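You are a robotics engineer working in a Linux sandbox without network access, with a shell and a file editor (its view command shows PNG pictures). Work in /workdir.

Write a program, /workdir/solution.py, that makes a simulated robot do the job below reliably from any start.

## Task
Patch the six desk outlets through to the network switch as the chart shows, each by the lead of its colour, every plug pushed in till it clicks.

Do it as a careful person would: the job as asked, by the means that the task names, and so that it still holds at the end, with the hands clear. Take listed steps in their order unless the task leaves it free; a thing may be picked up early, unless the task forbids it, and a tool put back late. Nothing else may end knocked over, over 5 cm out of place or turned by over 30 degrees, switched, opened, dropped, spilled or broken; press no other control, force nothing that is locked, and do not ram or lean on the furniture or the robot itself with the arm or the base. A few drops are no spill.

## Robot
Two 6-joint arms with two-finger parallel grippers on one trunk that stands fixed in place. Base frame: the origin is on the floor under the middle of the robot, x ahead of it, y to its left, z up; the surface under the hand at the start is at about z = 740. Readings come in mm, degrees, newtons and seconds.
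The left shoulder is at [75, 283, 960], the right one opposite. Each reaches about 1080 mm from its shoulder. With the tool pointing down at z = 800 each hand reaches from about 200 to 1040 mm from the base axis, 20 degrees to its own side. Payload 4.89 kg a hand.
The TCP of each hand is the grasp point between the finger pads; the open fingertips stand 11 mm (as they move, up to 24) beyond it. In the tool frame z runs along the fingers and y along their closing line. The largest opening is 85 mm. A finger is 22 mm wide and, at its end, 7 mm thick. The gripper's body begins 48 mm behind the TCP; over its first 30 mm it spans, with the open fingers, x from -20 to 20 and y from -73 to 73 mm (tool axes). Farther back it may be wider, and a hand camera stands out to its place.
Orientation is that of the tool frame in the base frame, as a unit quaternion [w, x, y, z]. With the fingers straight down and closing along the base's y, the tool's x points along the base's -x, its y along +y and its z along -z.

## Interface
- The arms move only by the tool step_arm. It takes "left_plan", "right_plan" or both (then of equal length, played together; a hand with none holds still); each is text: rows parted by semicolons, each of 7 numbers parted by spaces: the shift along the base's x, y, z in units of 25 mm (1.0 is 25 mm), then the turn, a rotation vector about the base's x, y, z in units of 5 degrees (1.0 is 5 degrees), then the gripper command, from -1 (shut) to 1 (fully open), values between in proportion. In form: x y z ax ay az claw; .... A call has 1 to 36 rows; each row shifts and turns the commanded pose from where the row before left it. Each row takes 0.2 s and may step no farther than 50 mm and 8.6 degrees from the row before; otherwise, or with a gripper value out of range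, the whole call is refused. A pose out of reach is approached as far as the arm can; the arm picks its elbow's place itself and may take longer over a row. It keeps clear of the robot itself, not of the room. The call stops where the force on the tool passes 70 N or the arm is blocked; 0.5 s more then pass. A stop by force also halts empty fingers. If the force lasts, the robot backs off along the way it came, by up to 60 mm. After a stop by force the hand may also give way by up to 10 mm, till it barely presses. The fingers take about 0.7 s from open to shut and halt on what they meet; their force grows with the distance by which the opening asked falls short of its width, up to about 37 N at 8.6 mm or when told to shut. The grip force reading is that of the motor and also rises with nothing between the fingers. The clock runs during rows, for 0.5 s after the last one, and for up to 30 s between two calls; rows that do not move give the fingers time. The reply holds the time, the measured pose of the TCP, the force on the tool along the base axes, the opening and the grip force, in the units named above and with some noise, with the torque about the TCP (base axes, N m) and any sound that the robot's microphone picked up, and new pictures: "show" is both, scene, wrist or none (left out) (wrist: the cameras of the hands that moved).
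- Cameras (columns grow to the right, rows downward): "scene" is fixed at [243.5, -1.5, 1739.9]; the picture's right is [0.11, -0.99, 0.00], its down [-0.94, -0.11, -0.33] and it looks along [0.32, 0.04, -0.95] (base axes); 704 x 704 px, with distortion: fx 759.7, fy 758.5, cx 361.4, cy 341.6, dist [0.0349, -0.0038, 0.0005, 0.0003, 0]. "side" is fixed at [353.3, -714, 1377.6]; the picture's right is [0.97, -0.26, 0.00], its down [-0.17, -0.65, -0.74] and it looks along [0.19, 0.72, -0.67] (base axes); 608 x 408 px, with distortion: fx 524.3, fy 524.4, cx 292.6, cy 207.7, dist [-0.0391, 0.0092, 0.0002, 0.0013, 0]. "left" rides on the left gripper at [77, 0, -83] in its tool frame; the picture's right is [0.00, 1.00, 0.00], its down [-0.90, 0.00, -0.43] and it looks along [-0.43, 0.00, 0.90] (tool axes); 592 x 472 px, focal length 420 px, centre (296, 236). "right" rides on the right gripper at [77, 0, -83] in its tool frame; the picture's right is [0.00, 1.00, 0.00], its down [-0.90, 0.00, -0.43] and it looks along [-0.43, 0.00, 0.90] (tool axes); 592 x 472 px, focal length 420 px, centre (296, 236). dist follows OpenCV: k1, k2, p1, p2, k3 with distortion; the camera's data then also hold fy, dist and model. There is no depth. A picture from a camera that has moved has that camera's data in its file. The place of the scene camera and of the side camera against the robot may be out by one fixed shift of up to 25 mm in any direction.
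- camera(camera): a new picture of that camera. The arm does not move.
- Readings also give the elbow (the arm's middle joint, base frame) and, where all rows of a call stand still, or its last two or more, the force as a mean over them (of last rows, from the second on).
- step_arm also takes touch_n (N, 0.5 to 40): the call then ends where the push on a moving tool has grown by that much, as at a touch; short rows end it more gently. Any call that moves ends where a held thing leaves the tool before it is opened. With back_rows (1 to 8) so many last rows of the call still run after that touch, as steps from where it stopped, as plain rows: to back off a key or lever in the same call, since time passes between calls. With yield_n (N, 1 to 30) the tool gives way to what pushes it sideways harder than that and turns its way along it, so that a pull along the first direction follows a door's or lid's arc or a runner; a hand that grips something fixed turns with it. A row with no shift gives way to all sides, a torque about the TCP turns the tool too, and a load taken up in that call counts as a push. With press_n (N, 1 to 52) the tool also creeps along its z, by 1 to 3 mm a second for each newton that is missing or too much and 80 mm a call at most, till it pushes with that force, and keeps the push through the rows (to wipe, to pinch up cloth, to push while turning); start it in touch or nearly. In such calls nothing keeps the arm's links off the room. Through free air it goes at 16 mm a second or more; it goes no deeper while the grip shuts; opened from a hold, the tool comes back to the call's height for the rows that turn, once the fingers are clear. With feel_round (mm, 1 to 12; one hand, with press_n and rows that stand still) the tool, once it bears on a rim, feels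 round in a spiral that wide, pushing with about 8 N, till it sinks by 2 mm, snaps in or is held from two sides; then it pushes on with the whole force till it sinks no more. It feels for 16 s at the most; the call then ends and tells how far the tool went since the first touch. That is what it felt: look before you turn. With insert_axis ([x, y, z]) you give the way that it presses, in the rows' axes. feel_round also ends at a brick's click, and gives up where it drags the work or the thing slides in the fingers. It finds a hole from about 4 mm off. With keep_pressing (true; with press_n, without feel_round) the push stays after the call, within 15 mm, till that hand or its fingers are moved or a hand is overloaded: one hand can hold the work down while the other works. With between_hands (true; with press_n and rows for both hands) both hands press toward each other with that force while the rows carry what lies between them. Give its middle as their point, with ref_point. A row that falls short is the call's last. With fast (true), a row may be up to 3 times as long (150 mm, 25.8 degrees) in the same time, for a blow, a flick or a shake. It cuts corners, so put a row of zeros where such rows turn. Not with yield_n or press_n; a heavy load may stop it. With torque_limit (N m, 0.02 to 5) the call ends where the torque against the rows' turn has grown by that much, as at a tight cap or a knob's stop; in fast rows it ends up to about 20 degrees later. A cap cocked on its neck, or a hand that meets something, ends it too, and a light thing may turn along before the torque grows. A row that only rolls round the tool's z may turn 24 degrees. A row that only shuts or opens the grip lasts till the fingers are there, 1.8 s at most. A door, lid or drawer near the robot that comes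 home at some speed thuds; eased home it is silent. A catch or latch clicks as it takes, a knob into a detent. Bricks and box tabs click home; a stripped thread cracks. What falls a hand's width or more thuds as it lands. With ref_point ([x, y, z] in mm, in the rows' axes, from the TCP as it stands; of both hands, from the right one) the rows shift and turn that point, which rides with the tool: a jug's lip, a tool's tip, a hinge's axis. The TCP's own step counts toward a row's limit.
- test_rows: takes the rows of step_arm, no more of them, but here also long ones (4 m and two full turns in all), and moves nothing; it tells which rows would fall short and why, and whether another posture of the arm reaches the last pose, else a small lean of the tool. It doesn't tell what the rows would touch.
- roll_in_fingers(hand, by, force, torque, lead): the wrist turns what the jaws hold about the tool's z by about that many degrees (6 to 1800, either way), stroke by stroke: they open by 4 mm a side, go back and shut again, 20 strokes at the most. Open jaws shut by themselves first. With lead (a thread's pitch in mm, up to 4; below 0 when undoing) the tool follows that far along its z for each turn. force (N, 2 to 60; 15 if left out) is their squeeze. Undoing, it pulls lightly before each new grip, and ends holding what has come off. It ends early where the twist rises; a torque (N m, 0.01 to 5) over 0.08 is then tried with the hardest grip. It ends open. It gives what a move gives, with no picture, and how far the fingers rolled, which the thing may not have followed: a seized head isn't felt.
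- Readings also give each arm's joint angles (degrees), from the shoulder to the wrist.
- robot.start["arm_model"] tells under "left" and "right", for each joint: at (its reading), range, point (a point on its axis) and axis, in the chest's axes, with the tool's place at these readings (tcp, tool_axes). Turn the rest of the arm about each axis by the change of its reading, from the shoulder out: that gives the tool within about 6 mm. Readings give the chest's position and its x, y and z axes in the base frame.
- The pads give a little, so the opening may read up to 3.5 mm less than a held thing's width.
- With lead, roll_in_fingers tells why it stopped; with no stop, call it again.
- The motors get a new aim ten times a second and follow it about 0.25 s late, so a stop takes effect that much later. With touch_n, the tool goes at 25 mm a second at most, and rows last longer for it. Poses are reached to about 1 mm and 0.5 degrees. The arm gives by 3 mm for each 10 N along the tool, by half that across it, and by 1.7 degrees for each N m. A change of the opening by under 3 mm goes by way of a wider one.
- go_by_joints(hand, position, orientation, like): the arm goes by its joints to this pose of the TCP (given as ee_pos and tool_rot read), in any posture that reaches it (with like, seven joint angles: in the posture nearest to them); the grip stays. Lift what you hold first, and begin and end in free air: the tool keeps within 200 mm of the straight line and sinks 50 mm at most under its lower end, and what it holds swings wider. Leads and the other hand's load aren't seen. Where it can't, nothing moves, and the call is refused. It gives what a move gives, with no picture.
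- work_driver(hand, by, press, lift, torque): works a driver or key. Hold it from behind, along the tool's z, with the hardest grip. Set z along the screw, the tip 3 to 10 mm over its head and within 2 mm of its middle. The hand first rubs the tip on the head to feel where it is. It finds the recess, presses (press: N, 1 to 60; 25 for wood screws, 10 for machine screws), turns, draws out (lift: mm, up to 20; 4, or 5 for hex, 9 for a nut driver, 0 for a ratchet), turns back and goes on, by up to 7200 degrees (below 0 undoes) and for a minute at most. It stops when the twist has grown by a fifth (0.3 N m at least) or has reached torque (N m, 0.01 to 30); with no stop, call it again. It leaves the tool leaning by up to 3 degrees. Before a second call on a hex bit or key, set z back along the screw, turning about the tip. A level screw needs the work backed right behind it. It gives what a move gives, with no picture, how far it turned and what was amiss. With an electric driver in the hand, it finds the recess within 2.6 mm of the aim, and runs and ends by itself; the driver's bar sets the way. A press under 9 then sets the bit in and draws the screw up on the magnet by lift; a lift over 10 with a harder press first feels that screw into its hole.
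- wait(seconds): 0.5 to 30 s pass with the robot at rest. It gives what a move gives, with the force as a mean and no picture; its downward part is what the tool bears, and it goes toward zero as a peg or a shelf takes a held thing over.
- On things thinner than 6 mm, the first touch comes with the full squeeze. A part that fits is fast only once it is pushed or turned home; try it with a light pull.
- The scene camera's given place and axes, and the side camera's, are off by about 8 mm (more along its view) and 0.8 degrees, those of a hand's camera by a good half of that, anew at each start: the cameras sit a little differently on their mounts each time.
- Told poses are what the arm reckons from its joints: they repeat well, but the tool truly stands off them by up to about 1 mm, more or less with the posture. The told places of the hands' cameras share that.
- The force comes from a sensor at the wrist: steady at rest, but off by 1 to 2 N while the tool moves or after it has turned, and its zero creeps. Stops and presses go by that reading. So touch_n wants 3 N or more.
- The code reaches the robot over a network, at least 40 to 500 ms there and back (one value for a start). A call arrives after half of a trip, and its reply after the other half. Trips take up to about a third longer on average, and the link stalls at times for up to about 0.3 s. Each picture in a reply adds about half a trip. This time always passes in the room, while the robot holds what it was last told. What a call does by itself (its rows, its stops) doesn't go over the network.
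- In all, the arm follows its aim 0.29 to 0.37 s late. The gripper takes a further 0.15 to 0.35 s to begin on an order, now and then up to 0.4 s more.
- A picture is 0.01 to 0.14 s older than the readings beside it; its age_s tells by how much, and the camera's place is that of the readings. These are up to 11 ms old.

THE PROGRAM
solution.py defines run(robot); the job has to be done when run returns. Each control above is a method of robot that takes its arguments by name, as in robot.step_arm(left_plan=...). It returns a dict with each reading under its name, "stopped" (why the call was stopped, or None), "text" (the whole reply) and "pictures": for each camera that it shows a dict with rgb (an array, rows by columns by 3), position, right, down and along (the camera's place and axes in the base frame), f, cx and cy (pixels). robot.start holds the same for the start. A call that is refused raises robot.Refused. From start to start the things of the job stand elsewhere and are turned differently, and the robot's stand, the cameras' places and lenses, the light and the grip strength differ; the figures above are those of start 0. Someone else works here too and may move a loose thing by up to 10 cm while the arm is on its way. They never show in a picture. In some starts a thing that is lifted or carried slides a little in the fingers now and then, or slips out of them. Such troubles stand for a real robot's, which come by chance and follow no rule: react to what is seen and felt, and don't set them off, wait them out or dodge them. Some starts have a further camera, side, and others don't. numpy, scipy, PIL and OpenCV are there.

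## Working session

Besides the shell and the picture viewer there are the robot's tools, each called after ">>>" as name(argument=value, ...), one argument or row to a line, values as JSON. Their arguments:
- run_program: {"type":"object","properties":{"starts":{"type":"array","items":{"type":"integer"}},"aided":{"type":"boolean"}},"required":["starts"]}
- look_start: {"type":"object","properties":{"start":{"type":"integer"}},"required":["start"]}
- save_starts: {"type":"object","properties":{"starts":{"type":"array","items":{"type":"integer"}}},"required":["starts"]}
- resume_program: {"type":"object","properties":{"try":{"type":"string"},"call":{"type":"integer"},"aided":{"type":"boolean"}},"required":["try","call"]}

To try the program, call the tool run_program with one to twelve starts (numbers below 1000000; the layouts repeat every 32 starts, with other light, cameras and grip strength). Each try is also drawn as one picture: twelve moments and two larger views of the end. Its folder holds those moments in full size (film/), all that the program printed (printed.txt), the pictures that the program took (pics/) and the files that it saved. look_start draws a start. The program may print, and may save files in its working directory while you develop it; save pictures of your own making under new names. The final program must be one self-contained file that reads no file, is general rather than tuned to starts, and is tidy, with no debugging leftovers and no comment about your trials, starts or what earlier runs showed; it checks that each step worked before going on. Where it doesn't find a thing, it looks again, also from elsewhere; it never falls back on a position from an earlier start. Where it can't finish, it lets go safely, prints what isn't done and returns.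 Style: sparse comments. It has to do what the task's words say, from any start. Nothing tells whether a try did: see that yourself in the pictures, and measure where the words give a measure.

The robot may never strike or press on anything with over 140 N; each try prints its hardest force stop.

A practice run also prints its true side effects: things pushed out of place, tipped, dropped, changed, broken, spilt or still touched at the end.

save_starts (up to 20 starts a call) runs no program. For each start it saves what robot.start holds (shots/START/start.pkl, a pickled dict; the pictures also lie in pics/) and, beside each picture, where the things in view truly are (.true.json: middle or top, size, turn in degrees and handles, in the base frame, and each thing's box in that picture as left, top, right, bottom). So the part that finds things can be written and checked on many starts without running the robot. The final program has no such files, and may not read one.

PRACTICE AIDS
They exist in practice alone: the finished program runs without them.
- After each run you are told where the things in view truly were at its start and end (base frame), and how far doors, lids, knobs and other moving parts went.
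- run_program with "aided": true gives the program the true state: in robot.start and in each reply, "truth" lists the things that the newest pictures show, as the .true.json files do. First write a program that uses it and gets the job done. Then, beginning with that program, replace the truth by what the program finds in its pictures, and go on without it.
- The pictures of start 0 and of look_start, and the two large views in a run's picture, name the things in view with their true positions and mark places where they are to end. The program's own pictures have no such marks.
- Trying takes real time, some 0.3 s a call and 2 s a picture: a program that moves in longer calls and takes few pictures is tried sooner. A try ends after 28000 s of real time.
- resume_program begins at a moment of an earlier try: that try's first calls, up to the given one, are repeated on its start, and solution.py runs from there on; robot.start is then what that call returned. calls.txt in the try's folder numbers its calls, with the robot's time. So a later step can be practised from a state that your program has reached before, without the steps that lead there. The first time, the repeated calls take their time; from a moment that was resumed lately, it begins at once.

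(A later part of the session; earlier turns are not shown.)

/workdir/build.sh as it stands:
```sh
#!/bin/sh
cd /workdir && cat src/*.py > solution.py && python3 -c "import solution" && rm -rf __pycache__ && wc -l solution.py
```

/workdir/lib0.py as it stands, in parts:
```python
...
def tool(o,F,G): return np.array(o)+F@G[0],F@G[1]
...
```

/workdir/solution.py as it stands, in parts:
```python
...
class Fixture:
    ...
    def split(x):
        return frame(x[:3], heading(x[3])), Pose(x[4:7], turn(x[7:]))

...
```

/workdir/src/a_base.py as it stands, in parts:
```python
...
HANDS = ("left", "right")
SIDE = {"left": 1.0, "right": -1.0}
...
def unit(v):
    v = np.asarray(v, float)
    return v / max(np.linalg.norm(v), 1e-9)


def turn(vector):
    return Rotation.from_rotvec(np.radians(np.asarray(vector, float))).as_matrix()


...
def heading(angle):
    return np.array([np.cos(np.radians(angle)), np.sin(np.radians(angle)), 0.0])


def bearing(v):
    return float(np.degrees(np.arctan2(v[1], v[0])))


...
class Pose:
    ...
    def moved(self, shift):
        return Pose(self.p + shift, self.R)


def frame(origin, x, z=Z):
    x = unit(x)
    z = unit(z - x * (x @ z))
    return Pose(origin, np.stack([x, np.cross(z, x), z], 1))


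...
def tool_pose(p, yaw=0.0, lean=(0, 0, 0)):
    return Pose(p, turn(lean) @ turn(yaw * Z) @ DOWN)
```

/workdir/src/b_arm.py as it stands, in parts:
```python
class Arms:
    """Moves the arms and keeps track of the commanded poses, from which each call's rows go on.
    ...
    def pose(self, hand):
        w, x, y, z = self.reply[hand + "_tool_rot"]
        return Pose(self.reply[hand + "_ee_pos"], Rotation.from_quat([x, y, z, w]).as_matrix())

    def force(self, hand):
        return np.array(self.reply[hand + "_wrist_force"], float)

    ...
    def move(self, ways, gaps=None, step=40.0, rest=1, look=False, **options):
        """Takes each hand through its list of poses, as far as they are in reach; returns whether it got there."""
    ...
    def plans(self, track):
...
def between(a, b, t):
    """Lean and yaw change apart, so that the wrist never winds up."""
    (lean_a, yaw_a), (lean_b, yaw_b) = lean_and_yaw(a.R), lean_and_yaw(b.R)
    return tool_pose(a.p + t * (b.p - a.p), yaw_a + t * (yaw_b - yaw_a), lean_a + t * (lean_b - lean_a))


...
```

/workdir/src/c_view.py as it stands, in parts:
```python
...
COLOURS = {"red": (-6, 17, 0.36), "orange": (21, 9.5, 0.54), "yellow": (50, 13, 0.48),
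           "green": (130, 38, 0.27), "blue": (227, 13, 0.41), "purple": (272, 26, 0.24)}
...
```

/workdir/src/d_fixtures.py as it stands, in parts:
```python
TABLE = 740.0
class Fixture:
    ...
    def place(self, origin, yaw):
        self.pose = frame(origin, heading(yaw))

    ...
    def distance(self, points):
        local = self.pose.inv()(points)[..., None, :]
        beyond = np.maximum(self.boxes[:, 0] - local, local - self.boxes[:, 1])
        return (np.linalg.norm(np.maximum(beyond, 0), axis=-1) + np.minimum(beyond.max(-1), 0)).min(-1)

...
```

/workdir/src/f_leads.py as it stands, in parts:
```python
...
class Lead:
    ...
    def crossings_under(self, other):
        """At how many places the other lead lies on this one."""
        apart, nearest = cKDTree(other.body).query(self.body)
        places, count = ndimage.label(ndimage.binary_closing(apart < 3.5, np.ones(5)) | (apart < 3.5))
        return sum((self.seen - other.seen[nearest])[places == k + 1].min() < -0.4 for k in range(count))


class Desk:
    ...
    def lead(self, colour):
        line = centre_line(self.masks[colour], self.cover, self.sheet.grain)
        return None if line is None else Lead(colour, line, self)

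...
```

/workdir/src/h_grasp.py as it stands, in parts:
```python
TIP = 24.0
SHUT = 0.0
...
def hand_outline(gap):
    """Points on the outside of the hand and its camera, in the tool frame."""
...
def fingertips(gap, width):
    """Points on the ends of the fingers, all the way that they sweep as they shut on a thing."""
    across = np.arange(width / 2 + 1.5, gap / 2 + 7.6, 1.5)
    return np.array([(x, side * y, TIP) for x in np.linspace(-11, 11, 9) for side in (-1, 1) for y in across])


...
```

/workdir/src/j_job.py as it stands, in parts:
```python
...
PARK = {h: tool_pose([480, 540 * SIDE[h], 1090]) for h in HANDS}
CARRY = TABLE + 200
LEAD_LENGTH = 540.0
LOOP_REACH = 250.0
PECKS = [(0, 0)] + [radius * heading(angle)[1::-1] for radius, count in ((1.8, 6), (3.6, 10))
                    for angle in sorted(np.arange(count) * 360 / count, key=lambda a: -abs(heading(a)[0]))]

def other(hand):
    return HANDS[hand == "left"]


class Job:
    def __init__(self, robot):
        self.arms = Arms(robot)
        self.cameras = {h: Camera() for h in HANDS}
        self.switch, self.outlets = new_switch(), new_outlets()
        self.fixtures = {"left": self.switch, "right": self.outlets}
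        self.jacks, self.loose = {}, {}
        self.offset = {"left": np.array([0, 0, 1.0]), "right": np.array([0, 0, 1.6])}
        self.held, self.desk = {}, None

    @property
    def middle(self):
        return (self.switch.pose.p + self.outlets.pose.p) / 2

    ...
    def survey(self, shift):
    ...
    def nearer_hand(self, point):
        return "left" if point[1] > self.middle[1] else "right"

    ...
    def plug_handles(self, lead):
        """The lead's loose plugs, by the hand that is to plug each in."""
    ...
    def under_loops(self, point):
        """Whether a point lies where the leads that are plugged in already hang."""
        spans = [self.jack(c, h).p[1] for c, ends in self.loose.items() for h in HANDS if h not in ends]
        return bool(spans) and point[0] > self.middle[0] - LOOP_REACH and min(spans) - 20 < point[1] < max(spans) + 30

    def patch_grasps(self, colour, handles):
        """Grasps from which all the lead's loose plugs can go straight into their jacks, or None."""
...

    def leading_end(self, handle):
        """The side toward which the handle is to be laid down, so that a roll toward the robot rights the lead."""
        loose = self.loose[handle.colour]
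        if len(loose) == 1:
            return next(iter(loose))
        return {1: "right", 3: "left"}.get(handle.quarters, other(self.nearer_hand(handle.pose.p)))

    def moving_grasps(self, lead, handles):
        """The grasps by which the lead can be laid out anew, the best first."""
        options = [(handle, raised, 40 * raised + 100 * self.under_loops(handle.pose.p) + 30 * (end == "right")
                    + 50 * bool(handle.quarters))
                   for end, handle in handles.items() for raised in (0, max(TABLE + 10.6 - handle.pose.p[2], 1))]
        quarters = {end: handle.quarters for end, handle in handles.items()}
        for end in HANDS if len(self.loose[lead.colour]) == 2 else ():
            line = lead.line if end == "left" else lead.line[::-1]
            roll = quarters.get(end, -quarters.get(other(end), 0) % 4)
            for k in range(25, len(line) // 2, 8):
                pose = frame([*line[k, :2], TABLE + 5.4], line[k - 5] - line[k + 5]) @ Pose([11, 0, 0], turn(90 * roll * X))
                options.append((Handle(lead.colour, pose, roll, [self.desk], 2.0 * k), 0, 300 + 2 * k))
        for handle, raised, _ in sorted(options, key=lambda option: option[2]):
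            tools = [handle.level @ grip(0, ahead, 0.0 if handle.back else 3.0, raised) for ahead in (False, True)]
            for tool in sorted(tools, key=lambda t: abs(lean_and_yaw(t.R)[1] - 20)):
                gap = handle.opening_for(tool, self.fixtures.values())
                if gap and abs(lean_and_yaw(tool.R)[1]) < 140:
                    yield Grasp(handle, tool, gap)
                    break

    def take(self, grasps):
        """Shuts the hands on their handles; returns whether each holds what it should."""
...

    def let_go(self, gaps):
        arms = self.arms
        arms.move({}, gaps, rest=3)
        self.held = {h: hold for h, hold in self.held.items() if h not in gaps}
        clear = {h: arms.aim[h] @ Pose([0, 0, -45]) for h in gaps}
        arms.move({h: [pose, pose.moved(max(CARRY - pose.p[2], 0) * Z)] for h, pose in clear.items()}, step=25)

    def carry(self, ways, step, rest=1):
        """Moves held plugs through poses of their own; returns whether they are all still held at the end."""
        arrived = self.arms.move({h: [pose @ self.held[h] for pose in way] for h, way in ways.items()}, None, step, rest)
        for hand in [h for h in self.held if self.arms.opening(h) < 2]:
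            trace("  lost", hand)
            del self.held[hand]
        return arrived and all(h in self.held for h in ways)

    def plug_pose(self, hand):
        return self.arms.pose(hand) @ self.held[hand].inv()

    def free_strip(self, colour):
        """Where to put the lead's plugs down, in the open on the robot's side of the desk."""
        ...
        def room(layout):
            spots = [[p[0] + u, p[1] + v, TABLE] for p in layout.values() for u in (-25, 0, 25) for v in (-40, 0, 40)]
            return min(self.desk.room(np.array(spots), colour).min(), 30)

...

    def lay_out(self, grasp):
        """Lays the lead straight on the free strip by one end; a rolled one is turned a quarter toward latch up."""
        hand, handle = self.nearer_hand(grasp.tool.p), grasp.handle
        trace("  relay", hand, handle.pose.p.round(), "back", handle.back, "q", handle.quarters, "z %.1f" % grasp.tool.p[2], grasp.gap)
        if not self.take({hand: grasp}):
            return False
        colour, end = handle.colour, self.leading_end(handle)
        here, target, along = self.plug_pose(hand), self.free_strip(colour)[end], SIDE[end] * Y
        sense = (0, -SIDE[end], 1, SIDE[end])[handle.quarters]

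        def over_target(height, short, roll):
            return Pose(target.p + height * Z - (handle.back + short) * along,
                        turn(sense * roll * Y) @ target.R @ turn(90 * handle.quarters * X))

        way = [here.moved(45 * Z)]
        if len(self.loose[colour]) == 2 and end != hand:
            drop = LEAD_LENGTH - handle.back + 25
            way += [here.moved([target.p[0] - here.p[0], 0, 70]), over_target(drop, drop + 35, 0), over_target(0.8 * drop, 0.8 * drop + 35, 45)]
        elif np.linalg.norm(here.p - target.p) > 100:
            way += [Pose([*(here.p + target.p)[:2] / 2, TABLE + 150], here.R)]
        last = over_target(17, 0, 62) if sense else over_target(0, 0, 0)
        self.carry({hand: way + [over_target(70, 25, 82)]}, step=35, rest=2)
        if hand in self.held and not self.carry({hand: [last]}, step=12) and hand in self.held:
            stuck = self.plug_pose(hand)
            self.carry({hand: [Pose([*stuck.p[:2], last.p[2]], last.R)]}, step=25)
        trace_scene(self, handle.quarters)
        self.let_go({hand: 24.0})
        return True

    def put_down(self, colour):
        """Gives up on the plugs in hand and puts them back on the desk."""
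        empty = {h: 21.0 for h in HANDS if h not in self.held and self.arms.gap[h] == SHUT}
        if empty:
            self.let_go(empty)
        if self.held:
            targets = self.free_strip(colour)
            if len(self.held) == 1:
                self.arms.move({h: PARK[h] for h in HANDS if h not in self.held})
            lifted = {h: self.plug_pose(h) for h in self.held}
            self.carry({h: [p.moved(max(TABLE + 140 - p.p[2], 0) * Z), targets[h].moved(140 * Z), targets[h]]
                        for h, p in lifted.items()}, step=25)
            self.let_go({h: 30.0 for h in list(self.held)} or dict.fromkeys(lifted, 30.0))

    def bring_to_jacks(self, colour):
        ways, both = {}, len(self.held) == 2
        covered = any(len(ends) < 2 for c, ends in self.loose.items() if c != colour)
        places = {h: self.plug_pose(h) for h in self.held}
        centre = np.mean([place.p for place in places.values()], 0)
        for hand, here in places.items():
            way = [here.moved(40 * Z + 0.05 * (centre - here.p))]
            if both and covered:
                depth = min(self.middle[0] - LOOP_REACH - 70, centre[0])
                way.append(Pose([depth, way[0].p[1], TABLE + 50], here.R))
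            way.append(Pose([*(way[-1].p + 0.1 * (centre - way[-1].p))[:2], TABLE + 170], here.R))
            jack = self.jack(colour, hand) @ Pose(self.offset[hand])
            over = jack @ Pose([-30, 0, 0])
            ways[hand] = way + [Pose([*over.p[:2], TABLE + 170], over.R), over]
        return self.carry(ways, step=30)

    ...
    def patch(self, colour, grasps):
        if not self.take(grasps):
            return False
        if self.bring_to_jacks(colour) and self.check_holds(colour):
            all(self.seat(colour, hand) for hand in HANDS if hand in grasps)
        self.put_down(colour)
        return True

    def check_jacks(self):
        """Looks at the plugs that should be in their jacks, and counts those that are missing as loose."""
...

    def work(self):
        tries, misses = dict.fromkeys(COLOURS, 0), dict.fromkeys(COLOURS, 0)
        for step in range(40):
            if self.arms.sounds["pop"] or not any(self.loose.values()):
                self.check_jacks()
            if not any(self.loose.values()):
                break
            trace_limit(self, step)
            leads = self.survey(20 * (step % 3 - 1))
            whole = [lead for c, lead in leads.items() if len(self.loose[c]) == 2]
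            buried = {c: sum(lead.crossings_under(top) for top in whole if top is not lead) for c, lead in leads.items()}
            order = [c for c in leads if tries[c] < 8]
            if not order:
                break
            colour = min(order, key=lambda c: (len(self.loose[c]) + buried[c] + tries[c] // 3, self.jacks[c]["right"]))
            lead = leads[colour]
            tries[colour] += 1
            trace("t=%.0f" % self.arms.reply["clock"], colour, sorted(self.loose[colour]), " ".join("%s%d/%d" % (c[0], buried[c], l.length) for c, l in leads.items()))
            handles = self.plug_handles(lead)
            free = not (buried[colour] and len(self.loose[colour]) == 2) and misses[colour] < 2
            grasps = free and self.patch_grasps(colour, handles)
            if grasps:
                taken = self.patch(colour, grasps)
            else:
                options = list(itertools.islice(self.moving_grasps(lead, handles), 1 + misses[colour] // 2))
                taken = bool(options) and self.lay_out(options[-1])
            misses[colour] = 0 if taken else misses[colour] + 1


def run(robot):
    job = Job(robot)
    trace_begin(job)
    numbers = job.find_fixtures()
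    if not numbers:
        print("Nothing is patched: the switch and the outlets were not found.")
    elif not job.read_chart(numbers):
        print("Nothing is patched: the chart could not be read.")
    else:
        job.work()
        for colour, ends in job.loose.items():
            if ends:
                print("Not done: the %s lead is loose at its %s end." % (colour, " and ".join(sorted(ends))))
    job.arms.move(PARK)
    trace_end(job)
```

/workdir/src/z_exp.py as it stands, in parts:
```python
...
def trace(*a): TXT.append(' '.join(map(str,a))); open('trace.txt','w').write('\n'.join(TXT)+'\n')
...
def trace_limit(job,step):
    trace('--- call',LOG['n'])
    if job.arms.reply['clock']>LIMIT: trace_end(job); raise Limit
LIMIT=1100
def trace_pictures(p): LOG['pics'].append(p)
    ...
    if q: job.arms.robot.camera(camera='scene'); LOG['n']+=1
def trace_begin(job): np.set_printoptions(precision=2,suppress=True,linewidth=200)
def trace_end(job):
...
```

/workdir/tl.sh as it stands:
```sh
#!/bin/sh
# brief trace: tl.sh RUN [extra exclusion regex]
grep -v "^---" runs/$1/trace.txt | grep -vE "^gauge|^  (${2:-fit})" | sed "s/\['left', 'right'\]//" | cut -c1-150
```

View /tmp/a.png

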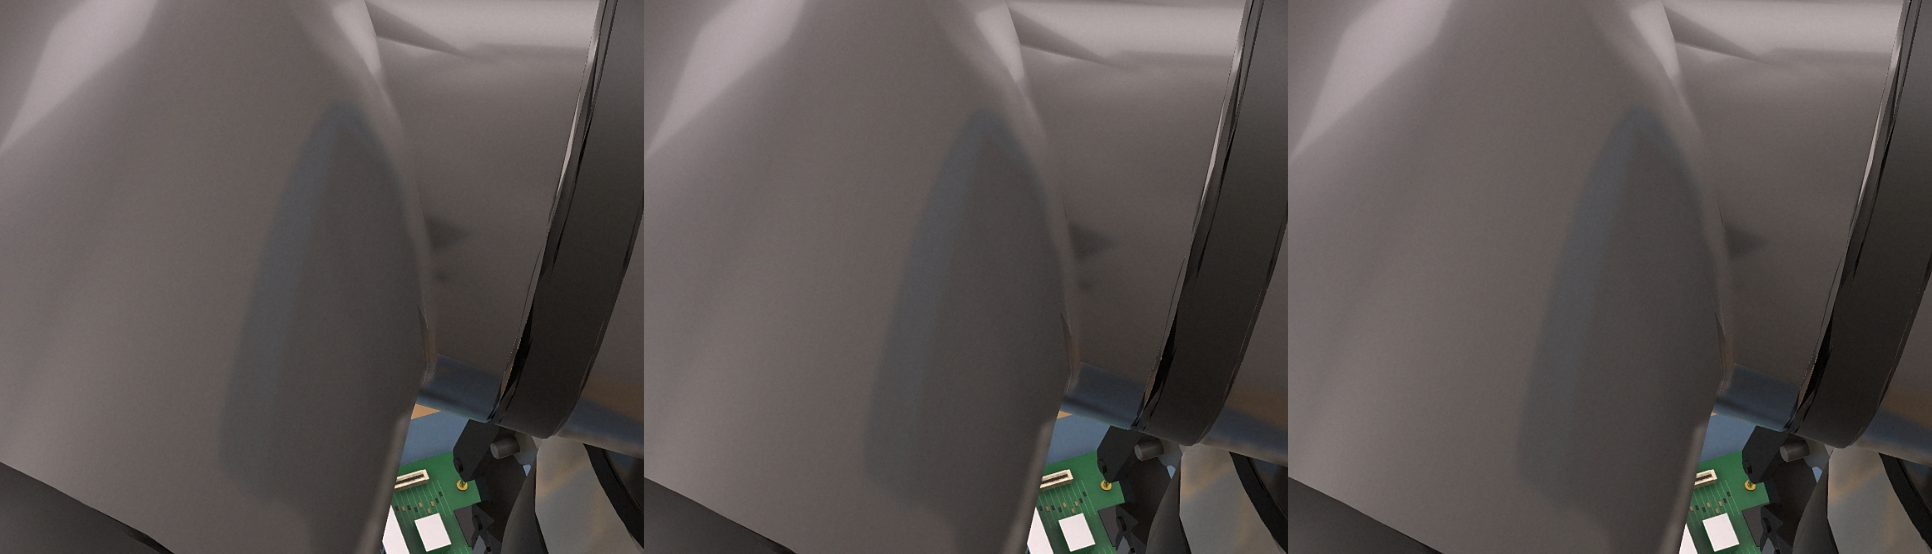

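```bash
cd /workdir && grep -n "camera" runs/015_start15/calls.txt | head -8; sed -n '236,252p' runs/015_start15/calls.txt; ls runs/015_start15/pics | sed -n '1,200p' | grep png | tr '\n' ' ' | cut -c1-100; grep -A12 "t=429" runs/015_start15/trace.txt | cut -c1-220; cat runs/015_start15/pics/288_scene.json | head -c 600
```

```text
226:226 417.5 s camera
247:247 463.4 s camera
270:270 509.1 s camera
291:291 554.6 s camera
312:312 601.6 s camera
333:333 648.4 s camera
354:354 696.1 s camera
375:375 742.3 s camera
236 436.0 s test_rows
237 438.2 s step_arm
238 439.4 s test_rows
239 444.1 s step_arm
240 446.3 s step_arm
241 448.8 s step_arm
242 448.9 s test_rows
243 457.0 s step_arm
244 457.1 s test_rows
245 461.2 s step_arm
246 463.2 s step_arm
247 463.4 s camera
248 465.6 s step_arm
249 465.7 s test_rows
250 468.4 s step_arm
251 468.5 s test_rows
252 473.2 s step_arm
000_left.png 000_right.png 000_scene.png 000_side.png 002_left.png 002_right.png 004_left.png 004_ri
t=429 red ['left', 'right'] r0/542 b2/544
  fit red [347.  272.5 745.8  91.6  -1.7   3.5] [55, 40, 8, 37]
  fit red [ 339.  -270.6  746.2  -94.4   -0.7    0.8] [62, 29, 15, 35]
  relay left [347. 272. 745.] back 0.0 q 2 z 764.8 27.7
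  at [ 0.2 -0.1 -0.3]
  shut [(13.7, 22.4)]
--- call 250
t=476 red ['left', 'right'] r0/510 b0/338
  fit red [ 353.9 -220.6  746.   -87.1   -1.5    0.6] [51, 42, 9, 46]
  relay right [ 354. -220.  745.] back 0.0 q 2 z 764.8 27.7
  at [ 0.9 -0.  -0.1]
  shut [(13.7, 22.3)]
  ! test 265 right hand would fall short: row 13, 14 (row 13: joint 3 at its end (1 is at the shoulder); short by 30.0 mm and 2.0 degrees; no clear posture reaches
{"position": [384.2, -600.2, 1418.2], "right": [0.9573, -0.2891, 0.0], "down": [-0.217, -0.7187, -0.6606], "along": [0.1909, 0.6324, -0.7508], "f": 879.6, "cx": 361.4, "cy": 341.6, "fy": 878.1, "dist": [0.0349, -0.0038, 0.0005, 0.0003, 0], "model": "radial", "age_s": 0.051}
```

```bash
cd /workdir && python3 - <<'EOF'
p='src/j_job.py'; s=open(p).read()
a=s.index("    def leading_end("); b=s.index("    def moving_grasps(")
s=s[:a]+s[b:]
s=s.replace('''30 * (end == "right")
                    + 50 * bool(handle.quarters))
''','''30 * (end == "right"))
''')
a=s.index("    def lay_out("); b=s.index("    def put_down(")
s=s[:a]+'''    def lay_out(self, grasp):
        """Draws the lead off the desk by one end, and lays it down straight on the free strip."""
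        hand, handle = self.nearer_hand(grasp.tool.p), grasp.handle
        trace("  relay", hand, handle.pose.p.round(), "back", handle.back, "q", handle.quarters, "z %.1f" % grasp.tool.p[2], grasp.gap)
        if not self.take({hand: grasp}):
            return False
        loose = self.loose[handle.colour]
        end = other(hand) if len(loose) == 2 else next(iter(loose))
        here, along = self.plug_pose(hand), SIDE[end] * Y
        last = self.free_strip(handle.colour)[end] @ Pose([-handle.back, 0, 0], turn(90 * handle.quarters * X))
        way = [here.moved(45 * Z)]
        if len(loose) == 2:
            drop = LEAD_LENGTH - handle.back + 25
            way += [here.moved([last.p[0] - here.p[0], 0, 70]), last.moved(drop * Z - (drop + 35) * along)]
        else:
            way += [Pose([*(here.p + last.p)[:2] / 2, TABLE + 150], here.R)]
        self.carry({hand: way + [last.moved(50 * Z - 25 * along)]}, step=35, rest=2)
        self.set_down({hand: last})
        return True

    def set_down(self, targets):
        """Lowers held plugs to the desk and lets go: at their targets, or else under where they are."""
        targets = {h: target for h, target in targets.items() if h in self.held}
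        if targets and not self.carry({h: [target.moved(8 * Z)] for h, target in targets.items()}, step=20):
            places = {h: self.plug_pose(h) for h in self.held}
            targets = {h: Pose([*place.p[:2], targets[h].p[2]], place.R) for h, place in places.items()}
        for hand in list(self.held):
            self.arms.move({hand: targets[hand] @ self.held[hand]}, step=5, rest=0, touch_n=6)
        self.let_go({h: 30.0 for h in HANDS if self.arms.gap[h] == SHUT})

    def rolling_stroke(self, lead, end, quarters):
        """Where fingertips can roll the lead latch up on the desk: the first and last pose of the tool, or None."""
        line = lead.line if end == "right" else lead.line[::-1]
        best = len(line) // 2 if len(self.loose[lead.colour]) == 2 else len(line) - 40
        for k in sorted(range(30, len(line) - 30, 4), key=lambda k: abs(k - best)):
            tangent = unit(line[k + 6] - line[k - 6])
            for angle in ROLLS[quarters]:
                travel = CABLE * np.radians(angle) * np.cross(tangent, Z)
                first = tool_pose([*(line[k] - travel / 4)[:2], TABLE + CABLE + TIP], (bearing(tangent) % 180) - 90)
                tools = [first.moved(share * travel) for share in (0, 0.5, 1)]
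                tips = np.vstack([tool(fingertips(12, -3)) for tool in tools])
                outline = np.vstack([tool(hand_outline(8)) for tool in tools])
                if (self.desk.room(tips, lead.colour).min() > 4 and not self.under_loops(line[k]) and line[k, 0] > 320
                        and min(fixture.distance(outline).min() for fixture in self.fixtures.values()) > 5):
                    return first, tools[-1]
        return None

    def roll_over(self, first, last):
        arms, hand = self.arms, self.nearer_hand(first.p)
        trace("  roll", hand, first.p.round(), (last.p - first.p).round(1))
        if arms.move({**PARK, hand: [first.moved((CARRY - first.p[2]) * Z), first.moved(20 * Z)]}, {hand: 8.0}, rest=2):
            arms.move({hand: first.moved(-3 * Z)}, step=3, rest=0, touch_n=3)
            trace("  on cable", (arms.pose(hand).p - first.p).round(1), arms.force(hand))
            if abs(arms.pose(hand).p[2] - first.p[2]) < 3.5:
                arms.move({hand: arms.aim[hand].moved(last.p - first.p)}, step=2, rest=3, press_n=6)
                trace("  rolled", (arms.pose(hand).p - first.p).round(1), arms.force(hand))
                arms.aim[hand] = arms.pose(hand)
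        self.withdraw([hand])

'''+s[b:]
a=s.index("    def let_go("); b=s.index("    def carry(")
s=s[:a]+'''    def let_go(self, gaps):
        if gaps:
            self.arms.move({}, gaps, rest=3)
            self.held = {h: hold for h, hold in self.held.items() if h not in gaps}
            self.withdraw(gaps)

    def withdraw(self, hands):
        clear = {h: self.arms.aim[h] @ Pose([0, 0, -45]) for h in hands}
        self.arms.move({h: [pose, pose.moved(max(CARRY - pose.p[2], 0) * Z)] for h, pose in clear.items()}, step=25)

'''+s[b:]
a=s.index("    def put_down("); b=s.index("    def bring_to_jacks(")
s=s[:a]+'''    def put_down(self, colour):
        """Gives up on the plugs in hand and puts them back on the desk."""
        self.let_go({h: 21.0 for h in HANDS if h not in self.held and self.arms.gap[h] == SHUT})
        if self.held:
            targets = self.free_strip(colour)
            if len(self.held) == 1:
                self.arms.move({h: PARK[h] for h in HANDS if h not in self.held})
            places = {h: self.plug_pose(h) for h in self.held}
            self.carry({h: [p.moved(max(TABLE + 140 - p.p[2], 0) * Z), targets[h].moved(140 * Z)] for h, p in places.items()}, step=25)
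            self.set_down(targets)

'''+s[b:]
s=s.replace('''LEAD_LENGTH = 540.0
''','''LEAD_LENGTH = 540.0
CABLE = 5.5
ROLLS = {1: [-110], 2: [210, -210], 3: [110]}
''')
a=s.index("    def work("); b=s.index("def run(")
s=s[:a]+'''    def advance(self, lead, leads):
        """Takes the next step with a lead: rolls it over, lays it out or plugs it in."""
        colour, past = lead.colour, self.history[lead.colour]
        whole = len(self.loose[colour]) == 2
        buried = whole and "laid" not in past[-2:] and any(
            lead.crossings_under(top) for top in leads.values() if top is not lead and len(self.loose[top.colour]) == 2)
        trace("t=%.0f" % self.arms.reply["clock"], colour, sorted(self.loose[colour]), "buried" * buried, " ".join("%s%d" % (c[0], l.length) for c, l in leads.items()))
        misses = len(list(itertools.takewhile("missed".__eq__, reversed(past))))
        handles = self.plug_handles(lead)
        grasps = not buried and misses < 2 and self.patch_grasps(colour, handles)
        if grasps:
            return "patched" if self.patch(colour, grasps) else "missed"
        flat = len(handles) == len(self.loose[colour]) and all(h.pose.p[2] < TABLE + 13 for h in handles.values())
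        if flat and not buried and past[-2:] != ["rolled"] * 2:
            end, handle = max(handles.items(), key=lambda item: item[1].quarters % 2)
            stroke = all(h.quarters for h in handles.values()) and self.rolling_stroke(lead, end, handle.quarters)
            if stroke:
                self.roll_over(*stroke)
                return "rolled"
        options = list(itertools.islice(self.moving_grasps(lead, handles), 1 + misses // 2))
        return "laid" if options and self.lay_out(options[-1]) else "missed"

    def work(self):
        """Goes from the left outlet to the right, since each lead arches over the outlets to the left of its own."""
        for step in range(60):
            if self.arms.sounds["pop"] or not any(self.loose.values()):
                self.check_jacks()
            waiting = [c for c, ends in self.loose.items() if ends and len(self.history[c]) < 18]
            if not waiting:
                break
            trace_limit(self, step)
            colour = min(waiting, key=lambda c: (len(self.history[c]) // 9, trace_order(self, c)))
            leads = self.survey(20 * (step % 3 - 1))
            self.history[colour].append(self.advance(leads[colour], leads) if colour in leads else "missed")


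'''+s[b:]
s=s.replace('''        self.held, self.desk = {}, None
''','''        self.held, self.desk = {}, None
        self.history = {c: [] for c in COLOURS}
''')
open(p,'w').write(s)
p='src/z_exp.py'; s=open(p).read()
s=s.replace("LIMIT=1100","LIMIT=260")
s=s.replace("def trace_begin","""FIRST=True
def trace_order(job,c):
    if FIRST:
        want='blue' if job.middle[0]>750 else 'red'
        return job.jacks[c]['right']-10*(c==want)
    return job.jacks[c]['right']
def trace_begin""")
open(p,'w').write(s)
EOF
./build.sh
```

```text
1267 solution.py
```

>>> run_program(
  starts=[15,19],
)

```text
start 15: the program ran to its end; ended at 276 s after 143 calls; force stops 0; side effects: none; picture: runs/016_start15/film.png
truly, at the start (base frame, mm): patch lead middle [670.0, 29.0, 746.0]; patch plug middle [692.0, 294.0, 747.0], turned 53.0 degrees; patch plug middle [651.0, -236.0, 747.0], turned -97.0 degrees; patch lead middle [402.0, 4.0, 743.0]; patch plug middle [447.0, 266.0, 745.0], turned 170.0 degrees; patch plug middle [358.0, -257.0, 745.0], turned -10.0 degrees; patch lead middle [667.0, 75.0, 745.0]; patch plug middle [645.0, 337.0, 745.0], turned -173.0 degrees; patch plug middle [666.0, -189.0, 745.0], turned -3.0 degrees; patch lead middle [673.0, 131.0, 745.0]; patch plug middle [658.0, 394.0, 745.0], turned -177.0 degrees; patch plug middle [699.0, -132.0, 745.0], turned 8.0 degrees; patch lead middle [603.0, 87.0, 743.0]; patch plug middle [580.0, 352.0, 745.0], turned -175.0 degrees; patch plug middle [625.0, -176.0, 745.0], turned 5.0 degrees; patch lead middle [479.0, 100.0, 743.0]
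truly, at the end (base frame, mm): patch lead middle [630.0, 133.0, 796.0]; patch plug middle [697.0, 264.0, 787.0], turned 90.0 degrees; patch plug middle [733.0, 3.0, 788.0], turned -90.0 degrees; patch lead middle [655.0, 148.0, 808.0]; patch plug middle [697.0, 316.0, 787.0], turned 90.0 degrees; patch plug middle [733.0, -32.0, 787.0], turned -90.0 degrees; patch lead middle [657.0, 75.0, 744.0]; patch plug middle [645.0, 339.0, 745.0], turned 178.0 degrees; patch plug middle [666.0, -189.0, 745.0], turned -5.0 degrees; patch lead middle [653.0, 128.0, 744.0]; patch plug middle [659.0, 391.0, 745.0], turned -179.0 degrees; patch plug middle [695.0, -128.0, 746.0], turned 22.0 degrees; patch lead middle [603.0, 87.0, 743.0]; patch plug middle [580.0, 352.0, 745.0], turned -175.0 degrees; patch plug middle [625.0, -177.0, 745.0], turned 5.0 degrees; patch lead middle [479.0, 100.0, 743.0]
END t=276 {'snap': 4, 'pop': 0} {'orange': {'left', 'right'}, 'green': {'left', 'right'}, 'blue': {'left', 'right'}, 'purple': {'left', 'right'}}

start 19: the program ran to its end; ended at 287 s after 123 calls; force stops 0; side effects: none; picture: runs/016_start19/film.png
truly, at the start (base frame, mm): patch lead middle [594.0, -40.0, 743.0]; patch plug middle [618.0, 225.0, 745.0], turned 176.0 degrees; patch plug middle [561.0, -303.0, 745.0], turned -7.0 degrees; patch lead middle [545.0, 94.0, 743.0]; patch plug middle [544.0, 359.0, 745.0], turned -180.0 degrees; patch plug middle [547.0, -171.0, 745.0], turned 0.0 degrees; patch lead middle [685.0, -28.0, 743.0]; patch plug middle [726.0, 234.0, 745.0], turned 172.0 degrees; patch plug middle [643.0, -290.0, 745.0], turned -10.0 degrees; patch lead middle [587.0, 32.0, 745.0]; patch plug middle [581.0, 296.0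, 745.0], turned 0.0 degrees; patch plug middle [596.0, -233.0, 745.0], turned -180.0 degrees; patch lead middle [726.0, 87.0, 743.0]; patch plug middle [743.0, 352.0, 745.0], turned 176.0 degrees; patch plug middle [709.0, -177.0, 745.0], turned -4.0 degrees; patch lead middle [639.0, 86.0, 743.0]
truly, at the end (base frame, mm): patch lead middle [594.0, -39.0, 743.0]; patch plug middle [618.0, 225.0, 745.0], turned 176.0 degrees; patch plug middle [561.0, -303.0, 745.0], turned -7.0 degrees; patch lead middle [544.0, 95.0, 743.0]; patch plug middle [544.0, 360.0, 745.0], turned -180.0 degrees; patch plug middle [547.0, -170.0, 745.0], turned 0.0 degrees; patch lead middle [685.0, -28.0, 743.0]; patch plug middle [726.0, 234.0, 745.0], turned 172.0 degrees; patch plug middle [643.0, -290.0, 745.0], turned -10.0 degrees; patch lead middle [463.0, 27.0, 743.0]; patch plug middle [454.0, 292.0, 745.0], turned 1.0 degrees; patch plug middle [469.0, -238.0, 745.0], turned -178.0 degrees; patch lead middle [726.0, 87.0, 743.0]; patch plug middle [743.0, 352.0, 745.0], turned 176.0 degrees; patch plug middle [709.0, -177.0, 745.0], turned -4.0 degrees; patch lead middle [639.0, 86.0, 743.0]
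END t=286 {'snap': 0, 'pop': 0} {'red': {'right', 'left'}, 'orange': {'right', 'left'}, 'yellow': {'right', 'left'}, 'green': {'right', 'left'}, 'blue': {'right', 'left'}, 'purple': {'right', 'left'}}
```

```bash
cd /workdir && ./tl.sh 016_start15 "at|in hand|jack|push|seated|shut" | head -30;  ./tl.sh 016_start19 "at|in hand|jack|push|seated|shut"
```

```text
t=32 red  buried r546 o544 y546 g546 b542 p544
  fit red [ 650.8 -242.7  745.8  -91.8    3.2    0.8] [97, 23, 38, 8]
  relay right [ 651. -243.  747.] back 0.0 q 3 z 766.2 25.0
t=78 red   r544 o544 y546 g544 b544 p544
  fit red [404.7 310.  747.1  87.8   1.2   1.5] [93, 20, 34, 9]
  fit red [ 372.4 -233.5  746.1  -89.2    3.8   -0. ] [105, 10, 45, 28]
  roll left [400. 202. 770.] [10.5 -0.7  0. ]
  ! call 43 stopped in row 8 (left hand): the force on the tool changed by as much as was asked; the commanded pose now lies on the row's line, as far
  on cable [ 0.5 -0.4 -0.6] [-0.6 -0.6  0.7]
  rolled [11.2 -1.  -0.6] [-2.  -0.8  4.2]
t=109 red   r546 o544 y546 g544 b542 p544
  fit red [416.3 309.1 745.   85.9  -0.5   2.1] [11, 93, 61, 89]
  fit red [ 382.8 -232.6  745.6  -83.2    3.    -2.8] [19, 96, 63, 98]
  patch grasp right None False
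  relay left [416. 309. 745.] back 0.0 q 0 z 764.8 27.7
t=156 red   r546 o544 y546 g544 b544 p544
  fit red [363.  346.3 745.1  96.2   0.4   2. ] [12, 98, 63, 95]
  fit red [ 404.9 -196.1  745.3  -87.3    3.7   -0.4] [12, 86, 59, 91]
t=218 yellow   o544 y546 g546 b544 p544
  fit yellow [448.4 272.1 745.3  80.7  -0.3   2.2] [13, 98, 68, 94]
  fit yellow [ 357.4 -263.2  745.2  -99.6    0.9   -1.2] [13, 92, 66, 98]
END t=276 {'snap': 4, 'pop': 0} {'orange': {'left', 'right'}, 'green': {'left', 'right'}, 'blue': {'left', 'right'}, 'purple': {'left', 'right'}}
t=33 blue   r546 o542 y542 g546 b544 p544
  fit blue [580.9 302.5 745.3  89.7  -2.7  -3. ] [67, 44, 13, 51]
  fit blue [ 596.2 -239.7  745.1  -89.     0.9    2.7] [68, 46, 12, 42]
  roll left [569. 148. 770.] [20.1  1.1  0. ]
  ! call 22 stopped in row 8 (left hand): the force on the tool changed by as much as was asked; the commanded pose now lies on the row's line, as far
  on cable [-0.4  0.1 -0.1] [ 0.4 -0.1  0.2]
  rolled [18.8  1.2 -0.7] [-4.9 -0.2  6.3]
t=66 blue   r544 o544 y542 g546 b544 p542
  fit blue [580.5 302.5 746.1  91.4  -2.6  -1.9] [68, 42, 13, 49]
  fit blue [ 596.1 -239.8  745.1  -89.2    0.8    2.6] [67, 48, 13, 44]
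  roll left [584. 133. 770.] [-20.1  -1.4   0. ]
  ! call 36 stopped in row 8 (left hand): the force on the tool changed by as much as was asked; the commanded pose now lies on the row's line, as far
  on cable [-0.1 -0.4 -0.3] [-0.3  0.4  0.6]
  rolled [-16.2  -1.1  -0.5] [8.6 2.1 7.3]
t=99 blue   r544 o542 y544 g546 b546 p544
  fit blue [582.  300.7 745.4  83.1  -2.5  -1.9] [67, 44, 13, 49]
  fit blue [ 596.  -239.4  745.2  -89.     1.6    3.3] [67, 52, 13, 46]
  relay left [582. 301. 745.] back 0.0 q 2 z 764.8 27.7
t=148 blue   r544 o542 y540 g546 b544 p544
  fit blue [478.7 298.1 745.6  88.7  -3.1   3.7] [69, 45, 12, 39]
  fit blue [ 469.4 -245.7  746.4  -89.5   -3.    -2. ] [66, 43, 11, 47]
  roll left [468.  24. 770.] [19.7  4.1  0. ]
  ! call 71 stopped in row 8 (left hand): the force on the tool changed by as much as was asked; the commanded pose now lies on the row's line, as far
  on cable [ 0.3  0.1 -0.4] [-0.3  0.3  1.1]
  rolled [19.9  4.1 -0.6] [-2.6  0.   5.2]
t=180 blue   r544 o544 y542 g546 b544 p542
  fit blue [478.8 297.9 744.9  88.6  -1.9   3.8] [69, 46, 12, 40]
  fit blue [ 469.2 -245.1  746.1  -90.2   -2.7   -2.1] [65, 42, 11, 46]
  roll left [471.  24. 770.] [19.7  4.4  0. ]
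  ! call 85 stopped in row 8 (left hand): the force on the tool changed by as much as was asked; the commanded pose now lies on the row's line, as far
  on cable [ 0.6  0.5 -0.1] [-0.1  0.   1.4]
  rolled [20.3  5.2 -2.3] [ 0.4 -0.4  2.3]
t=213 blue   r544 o542 y544 g546 b544 p544
  fit blue [478.8 298.3 745.5  88.2  -2.5   3.9] [68, 46, 13, 39]
  fit blue [ 469.1 -245.   746.2  -90.9   -2.6   -2.1] [66, 42, 11, 45]
  relay left [479. 298. 745.] back 0.0 q 2 z 764.8 27.7
t=261 blue   r544 o542 y542 g546 b542 p544
  fit blue [454.  298.2 745.1  90.5  -1.7   3.9] [67, 45, 12, 40]
  fit blue [ 469.5 -245.4  746.3  -88.9   -3.2   -2.7] [69, 43, 12, 45]
  roll left [454.  24. 770.] [19.3  5.8  0. ]
  ! call 120 stopped in row 8 (left hand): the force on the tool changed by as much as was asked; the commanded pose now lies on the row's line, as fa
  on cable [ 0.4 -0.4 -0.2] [-0.4  0.   0.4]
  rolled [19.8  5.2 -0.4] [-4.4 -0.1  7.5]
END t=286 {'snap': 0, 'pop': 0} {'red': {'right', 'left'}, 'orange': {'right', 'left'}, 'yellow': {'right', 'left'}, 'green': {'right', 'left'}, 'blue
```

```bash
cd /workdir && cat kin0.py; cp solution.py /tmp/sol_keep.py; cat src/a_base.py src/b_arm.py > /tmp/head.py; cat >> /tmp/head.py <<'EOF'

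TABLE=740.;TIP=24.
def grip(slant, camera_ahead, forward=0.0, raised=0.0):
    sine, cosine = np.sin(np.radians(slant)), np.cos(np.radians(slant))
    origin = [forward - TIP * sine - 11 * cosine, 0, TIP * cosine + 11 * abs(sine) - 4.6 + raised]
    return frame(origin, np.array([cosine, 0, sine]) * (1 if camera_ahead else -1), np.array([sine, 0, -cosine]))
def trace_test(t): pass
def trace_reply(r): pass
def run(robot):
    arms=Arms(robot)
    P={h: tool_pose([480, 400 * SIDE[h], 1090]) for h in HANDS}
    arms.move(P)
    out=[]
    for x,z in ((450,1120),(560,1120)):
      for sa,sb in ((0,0),(-30,0),(-30,-30)):
        for da,db in ((0,0),(25,25),(-25,-25),(45,-45),(-45,45),(30,-30),(-30,30)):
            A,B='left','right'
            def tool(h,slant,az,drop):
                d=heading(-90*SIDE[h]+az)
                plug=frame([x,0,z],Z,-d)
                opts=[plug@Pose([-drop,0,0])@grip(slant,ah) for ah in (True,False)]
                return opts
            res=[]
            for ka,kb in ((0,0),(1,1)):
                ta,tb=tool(A,sa,da,0)[ka],tool(B,sb,db,60)[kb]
                W={A:[ta,ta,ta],B:[P[B],tb@Pose([0,0,-80]),tb]}
                track=[dict(P)]
                for k,n in enumerate((10,10,4)):
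                    a=track[-1]
                    track+=[{h:between(a[h],W[h][k],(i+1)/n) for h in HANDS} for i in range(n)]
                t=robot.test_rows(**arms.plans(track))['text']
                res.append(' '.join(re.findall(r'(left|right) hand would fall short: rows? ([\d, ]+)\(row \d+: ([^;(]*)',t) and ['%s %s %s'%(a[0],b.split(',')[0]+'-'+b.split(',')[-1],c[:28]) for a,b,c in re.findall(r'(left|right) hand would fall short: rows? ([\d, ]+)\(row \d+: ([^;(]*)',t)] or ['ok']))
            out.append('%d s%d/%d az%d/%d: %s | %s'%(x,sa,sb,da,db,*res))
    open('reach.txt','w').write('\n'.join(out))
EOF
cp /tmp/head.py solution.py
```

```text
from lib0 import *
from scipy.optimize import least_squares
np.set_printoptions(precision=1,suppress=True,linewidth=200)
class Kin:
    def __init__(s,start,h):
        m=start['arm_model'][h]; s.at=np.array(m['at']); s.rng=np.array(m['range']); s.pt=np.array(m['point'])+start['chest position']; s.ax=np.array(m['axis']); s.tcp=np.array(m['tcp'])+start['chest position']; s.R=np.array(m['tool_axes']).T
    def fk(s,q):
        R=np.eye(3);t=np.zeros(3);pts=[]
        for i in range(7):
            pts.append(R@s.pt[i]+t)
            r=Rot.from_rotvec(s.ax[i]*np.radians(q[i]-s.at[i])).as_matrix()
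            t=R@(s.pt[i]-r@s.pt[i])+t; R=R@r
        return R@s.tcp+t,R@s.R,np.array(pts)
    def ik(s,p,R,q0):
        def f(q):
            a,b,_=s.fk(q); return np.r_[a-p,200*Rot.from_matrix(b@R.T).as_rotvec(),q[2]]
        r=least_squares(f,q0); return r.x,np.linalg.norm(r.fun)
    def path(s,poses,q=None):
        q=s.at.copy() if q is None else q
        for p1,R1 in poses:
            p0,R0_,_=s.fk(q); w=Rot.from_matrix(R1@R0_.T).as_rotvec()
            for t in np.linspace(0,1,8)[1:]:
                q,e=s.ik(p0+(np.array(p1)-p0)*t,Rot.from_rotvec(w*t).as_matrix()@R0_,q)
            print(p1,q,round(e,1),'wrist',s.fk(q)[2][4:6].round(0).tolist())
        return q
```

>>> run_program(
  starts=[0],
)

```text
start 0: the program ran to its end; ended at 13 s after 86 calls; force stops 0; side effects: none; picture: runs/017_start0/film.png
truly, at the start (base frame, mm): patch lead middle [685.0, -78.0, 743.0]; patch plug middle [693.0, 187.0, 745.0], turned 178.0 degrees; patch plug middle [677.0, -343.0, 745.0], turned -2.0 degrees; patch lead middle [447.0, -78.0, 743.0]; patch plug middle [458.0, 187.0, 745.0], turned 178.0 degrees; patch plug middle [439.0, -342.0, 745.0], turned -2.0 degrees; patch lead middle [671.0, 7.0, 743.0]; patch plug middle [681.0, 272.0, 745.0], turned 178.0 degrees; patch plug middle [662.0, -258.0, 745.0], turned -2.0 degrees; patch lead middle [565.0, 20.0, 744.0]; patch plug middle [596.0, 278.0, 745.0], turned 179.0 degrees; patch plug middle [450.0, -207.0, 750.0], turned -47.0 degrees; patch lead middle [608.0, -57.0, 743.0]; patch plug middle [621.0, 208.0, 745.0], turned 176.0 degrees; patch plug middle [588.0, -321.0, 745.0], turned -4.0 degrees; patch lead middle [527.0, -34.0, 743.0]
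truly, at the end (base frame, mm): patch lead middle [685.0, -78.0, 743.0]; patch plug middle [693.0, 187.0, 745.0], turned 178.0 degrees; patch plug middle [677.0, -343.0, 745.0], turned -2.0 degrees; patch lead middle [447.0, -78.0, 743.0]; patch plug middle [458.0, 187.0, 745.0], turned 178.0 degrees; patch plug middle [439.0, -342.0, 745.0], turned -2.0 degrees; patch lead middle [671.0, 7.0, 743.0]; patch plug middle [681.0, 272.0, 745.0], turned 178.0 degrees; patch plug middle [662.0, -258.0, 745.0], turned -2.0 degrees; patch lead middle [565.0, 20.0, 744.0]; patch plug middle [596.0, 278.0, 745.0], turned 179.0 degrees; patch plug middle [450.0, -207.0, 750.0], turned -47.0 degrees; patch lead middle [608.0, -57.0, 743.0]; patch plug middle [621.0, 208.0, 745.0], turned 176.0 degrees; patch plug middle [588.0, -321.0, 745.0], turned -4.0 degrees; patch lead middle [527.0, -34.0, 743.0]
```

```bash
cd /workdir && cat runs/017_start0/reach.txt
```

```text
450 s0/0 az0/0: l 10- 12  the arm can't take that pose | l 10- 11  the arm can't take that pose
450 s0/0 az25/25: l 10- 12  joint 6 at its end  | ok
450 s0/0 az-25/-25: r 24 -24  joint 6 at its end  | ok
450 s0/0 az45/-45: l 10- 24  joint 6 at its end  r 18- 24  the arm would meet the robot | r 18- 20  the arm would meet the robot
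450 s0/0 az-45/45: ok | l 10- 11  joint 6 at its end  r 20- 24  joint 6 at its end 
450 s0/0 az30/-30: l 10- 24  joint 6 at its end  r 22- 24  joint 6 at its end  | ok
450 s0/0 az-30/30: ok | ok
450 s-30/0 az0/0: ok | ok
450 s-30/0 az25/25: ok | ok
450 s-30/0 az-25/-25: r 24 -24  joint 6 at its end  | ok
450 s-30/0 az45/-45: r 18- 24  the arm would meet the robot | r 18- 20  the arm would meet the robot
450 s-30/0 az-45/45: ok | r 20- 24  joint 6 at its end 
450 s-30/0 az30/-30: r 22- 24  joint 6 at its end  | ok
450 s-30/0 az-30/30: ok | ok
450 s-30/-30 az0/0: ok | ok
450 s-30/-30 az25/25: ok | ok
450 s-30/-30 az-25/-25: ok | ok
450 s-30/-30 az45/-45: ok | ok
450 s-30/-30 az-45/45: ok | ok
450 s-30/-30 az30/-30: ok | ok
450 s-30/-30 az-30/30: ok | ok
560 s0/0 az0/0: l 10- 12  the arm can't take that pose | l 10- 11  the arm can't take that pose
560 s0/0 az25/25: ok | ok
560 s0/0 az-25/-25: ok | ok
560 s0/0 az45/-45: l 10- 24  joint 6 at its end  r 20- 24  joint 6 at its end  | ok
560 s0/0 az-45/45: ok | l 10- 12  joint 6 at its end  r 20- 24  joint 6 at its end 
560 s0/0 az30/-30: l 10- 24  joint 6 at its end  r 22- 24  joint 6 at its end  | ok
560 s0/0 az-30/30: ok | ok
560 s-30/0 az0/0: ok | ok
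560 s-30/0 az25/25: ok | ok
560 s-30/0 az-25/-25: ok | ok
560 s-30/0 az45/-45: r 20- 24  joint 6 at its end  | ok
560 s-30/0 az-45/45: ok | r 20- 24  joint 6 at its end 
560 s-30/0 az30/-30: r 22- 24  joint 6 at its end  | ok
560 s-30/0 az-30/30: ok | ok
560 s-30/-30 az0/0: ok | ok
560 s-30/-30 az25/25: ok | ok
560 s-30/-30 az-25/-25: ok | ok
560 s-30/-30 az45/-45: ok | ok
560 s-30/-30 az-45/45: ok | ok
560 s-30/-30 az30/-30: ok | ok
560 s-30/-30 az-30/30: ok | ok
```

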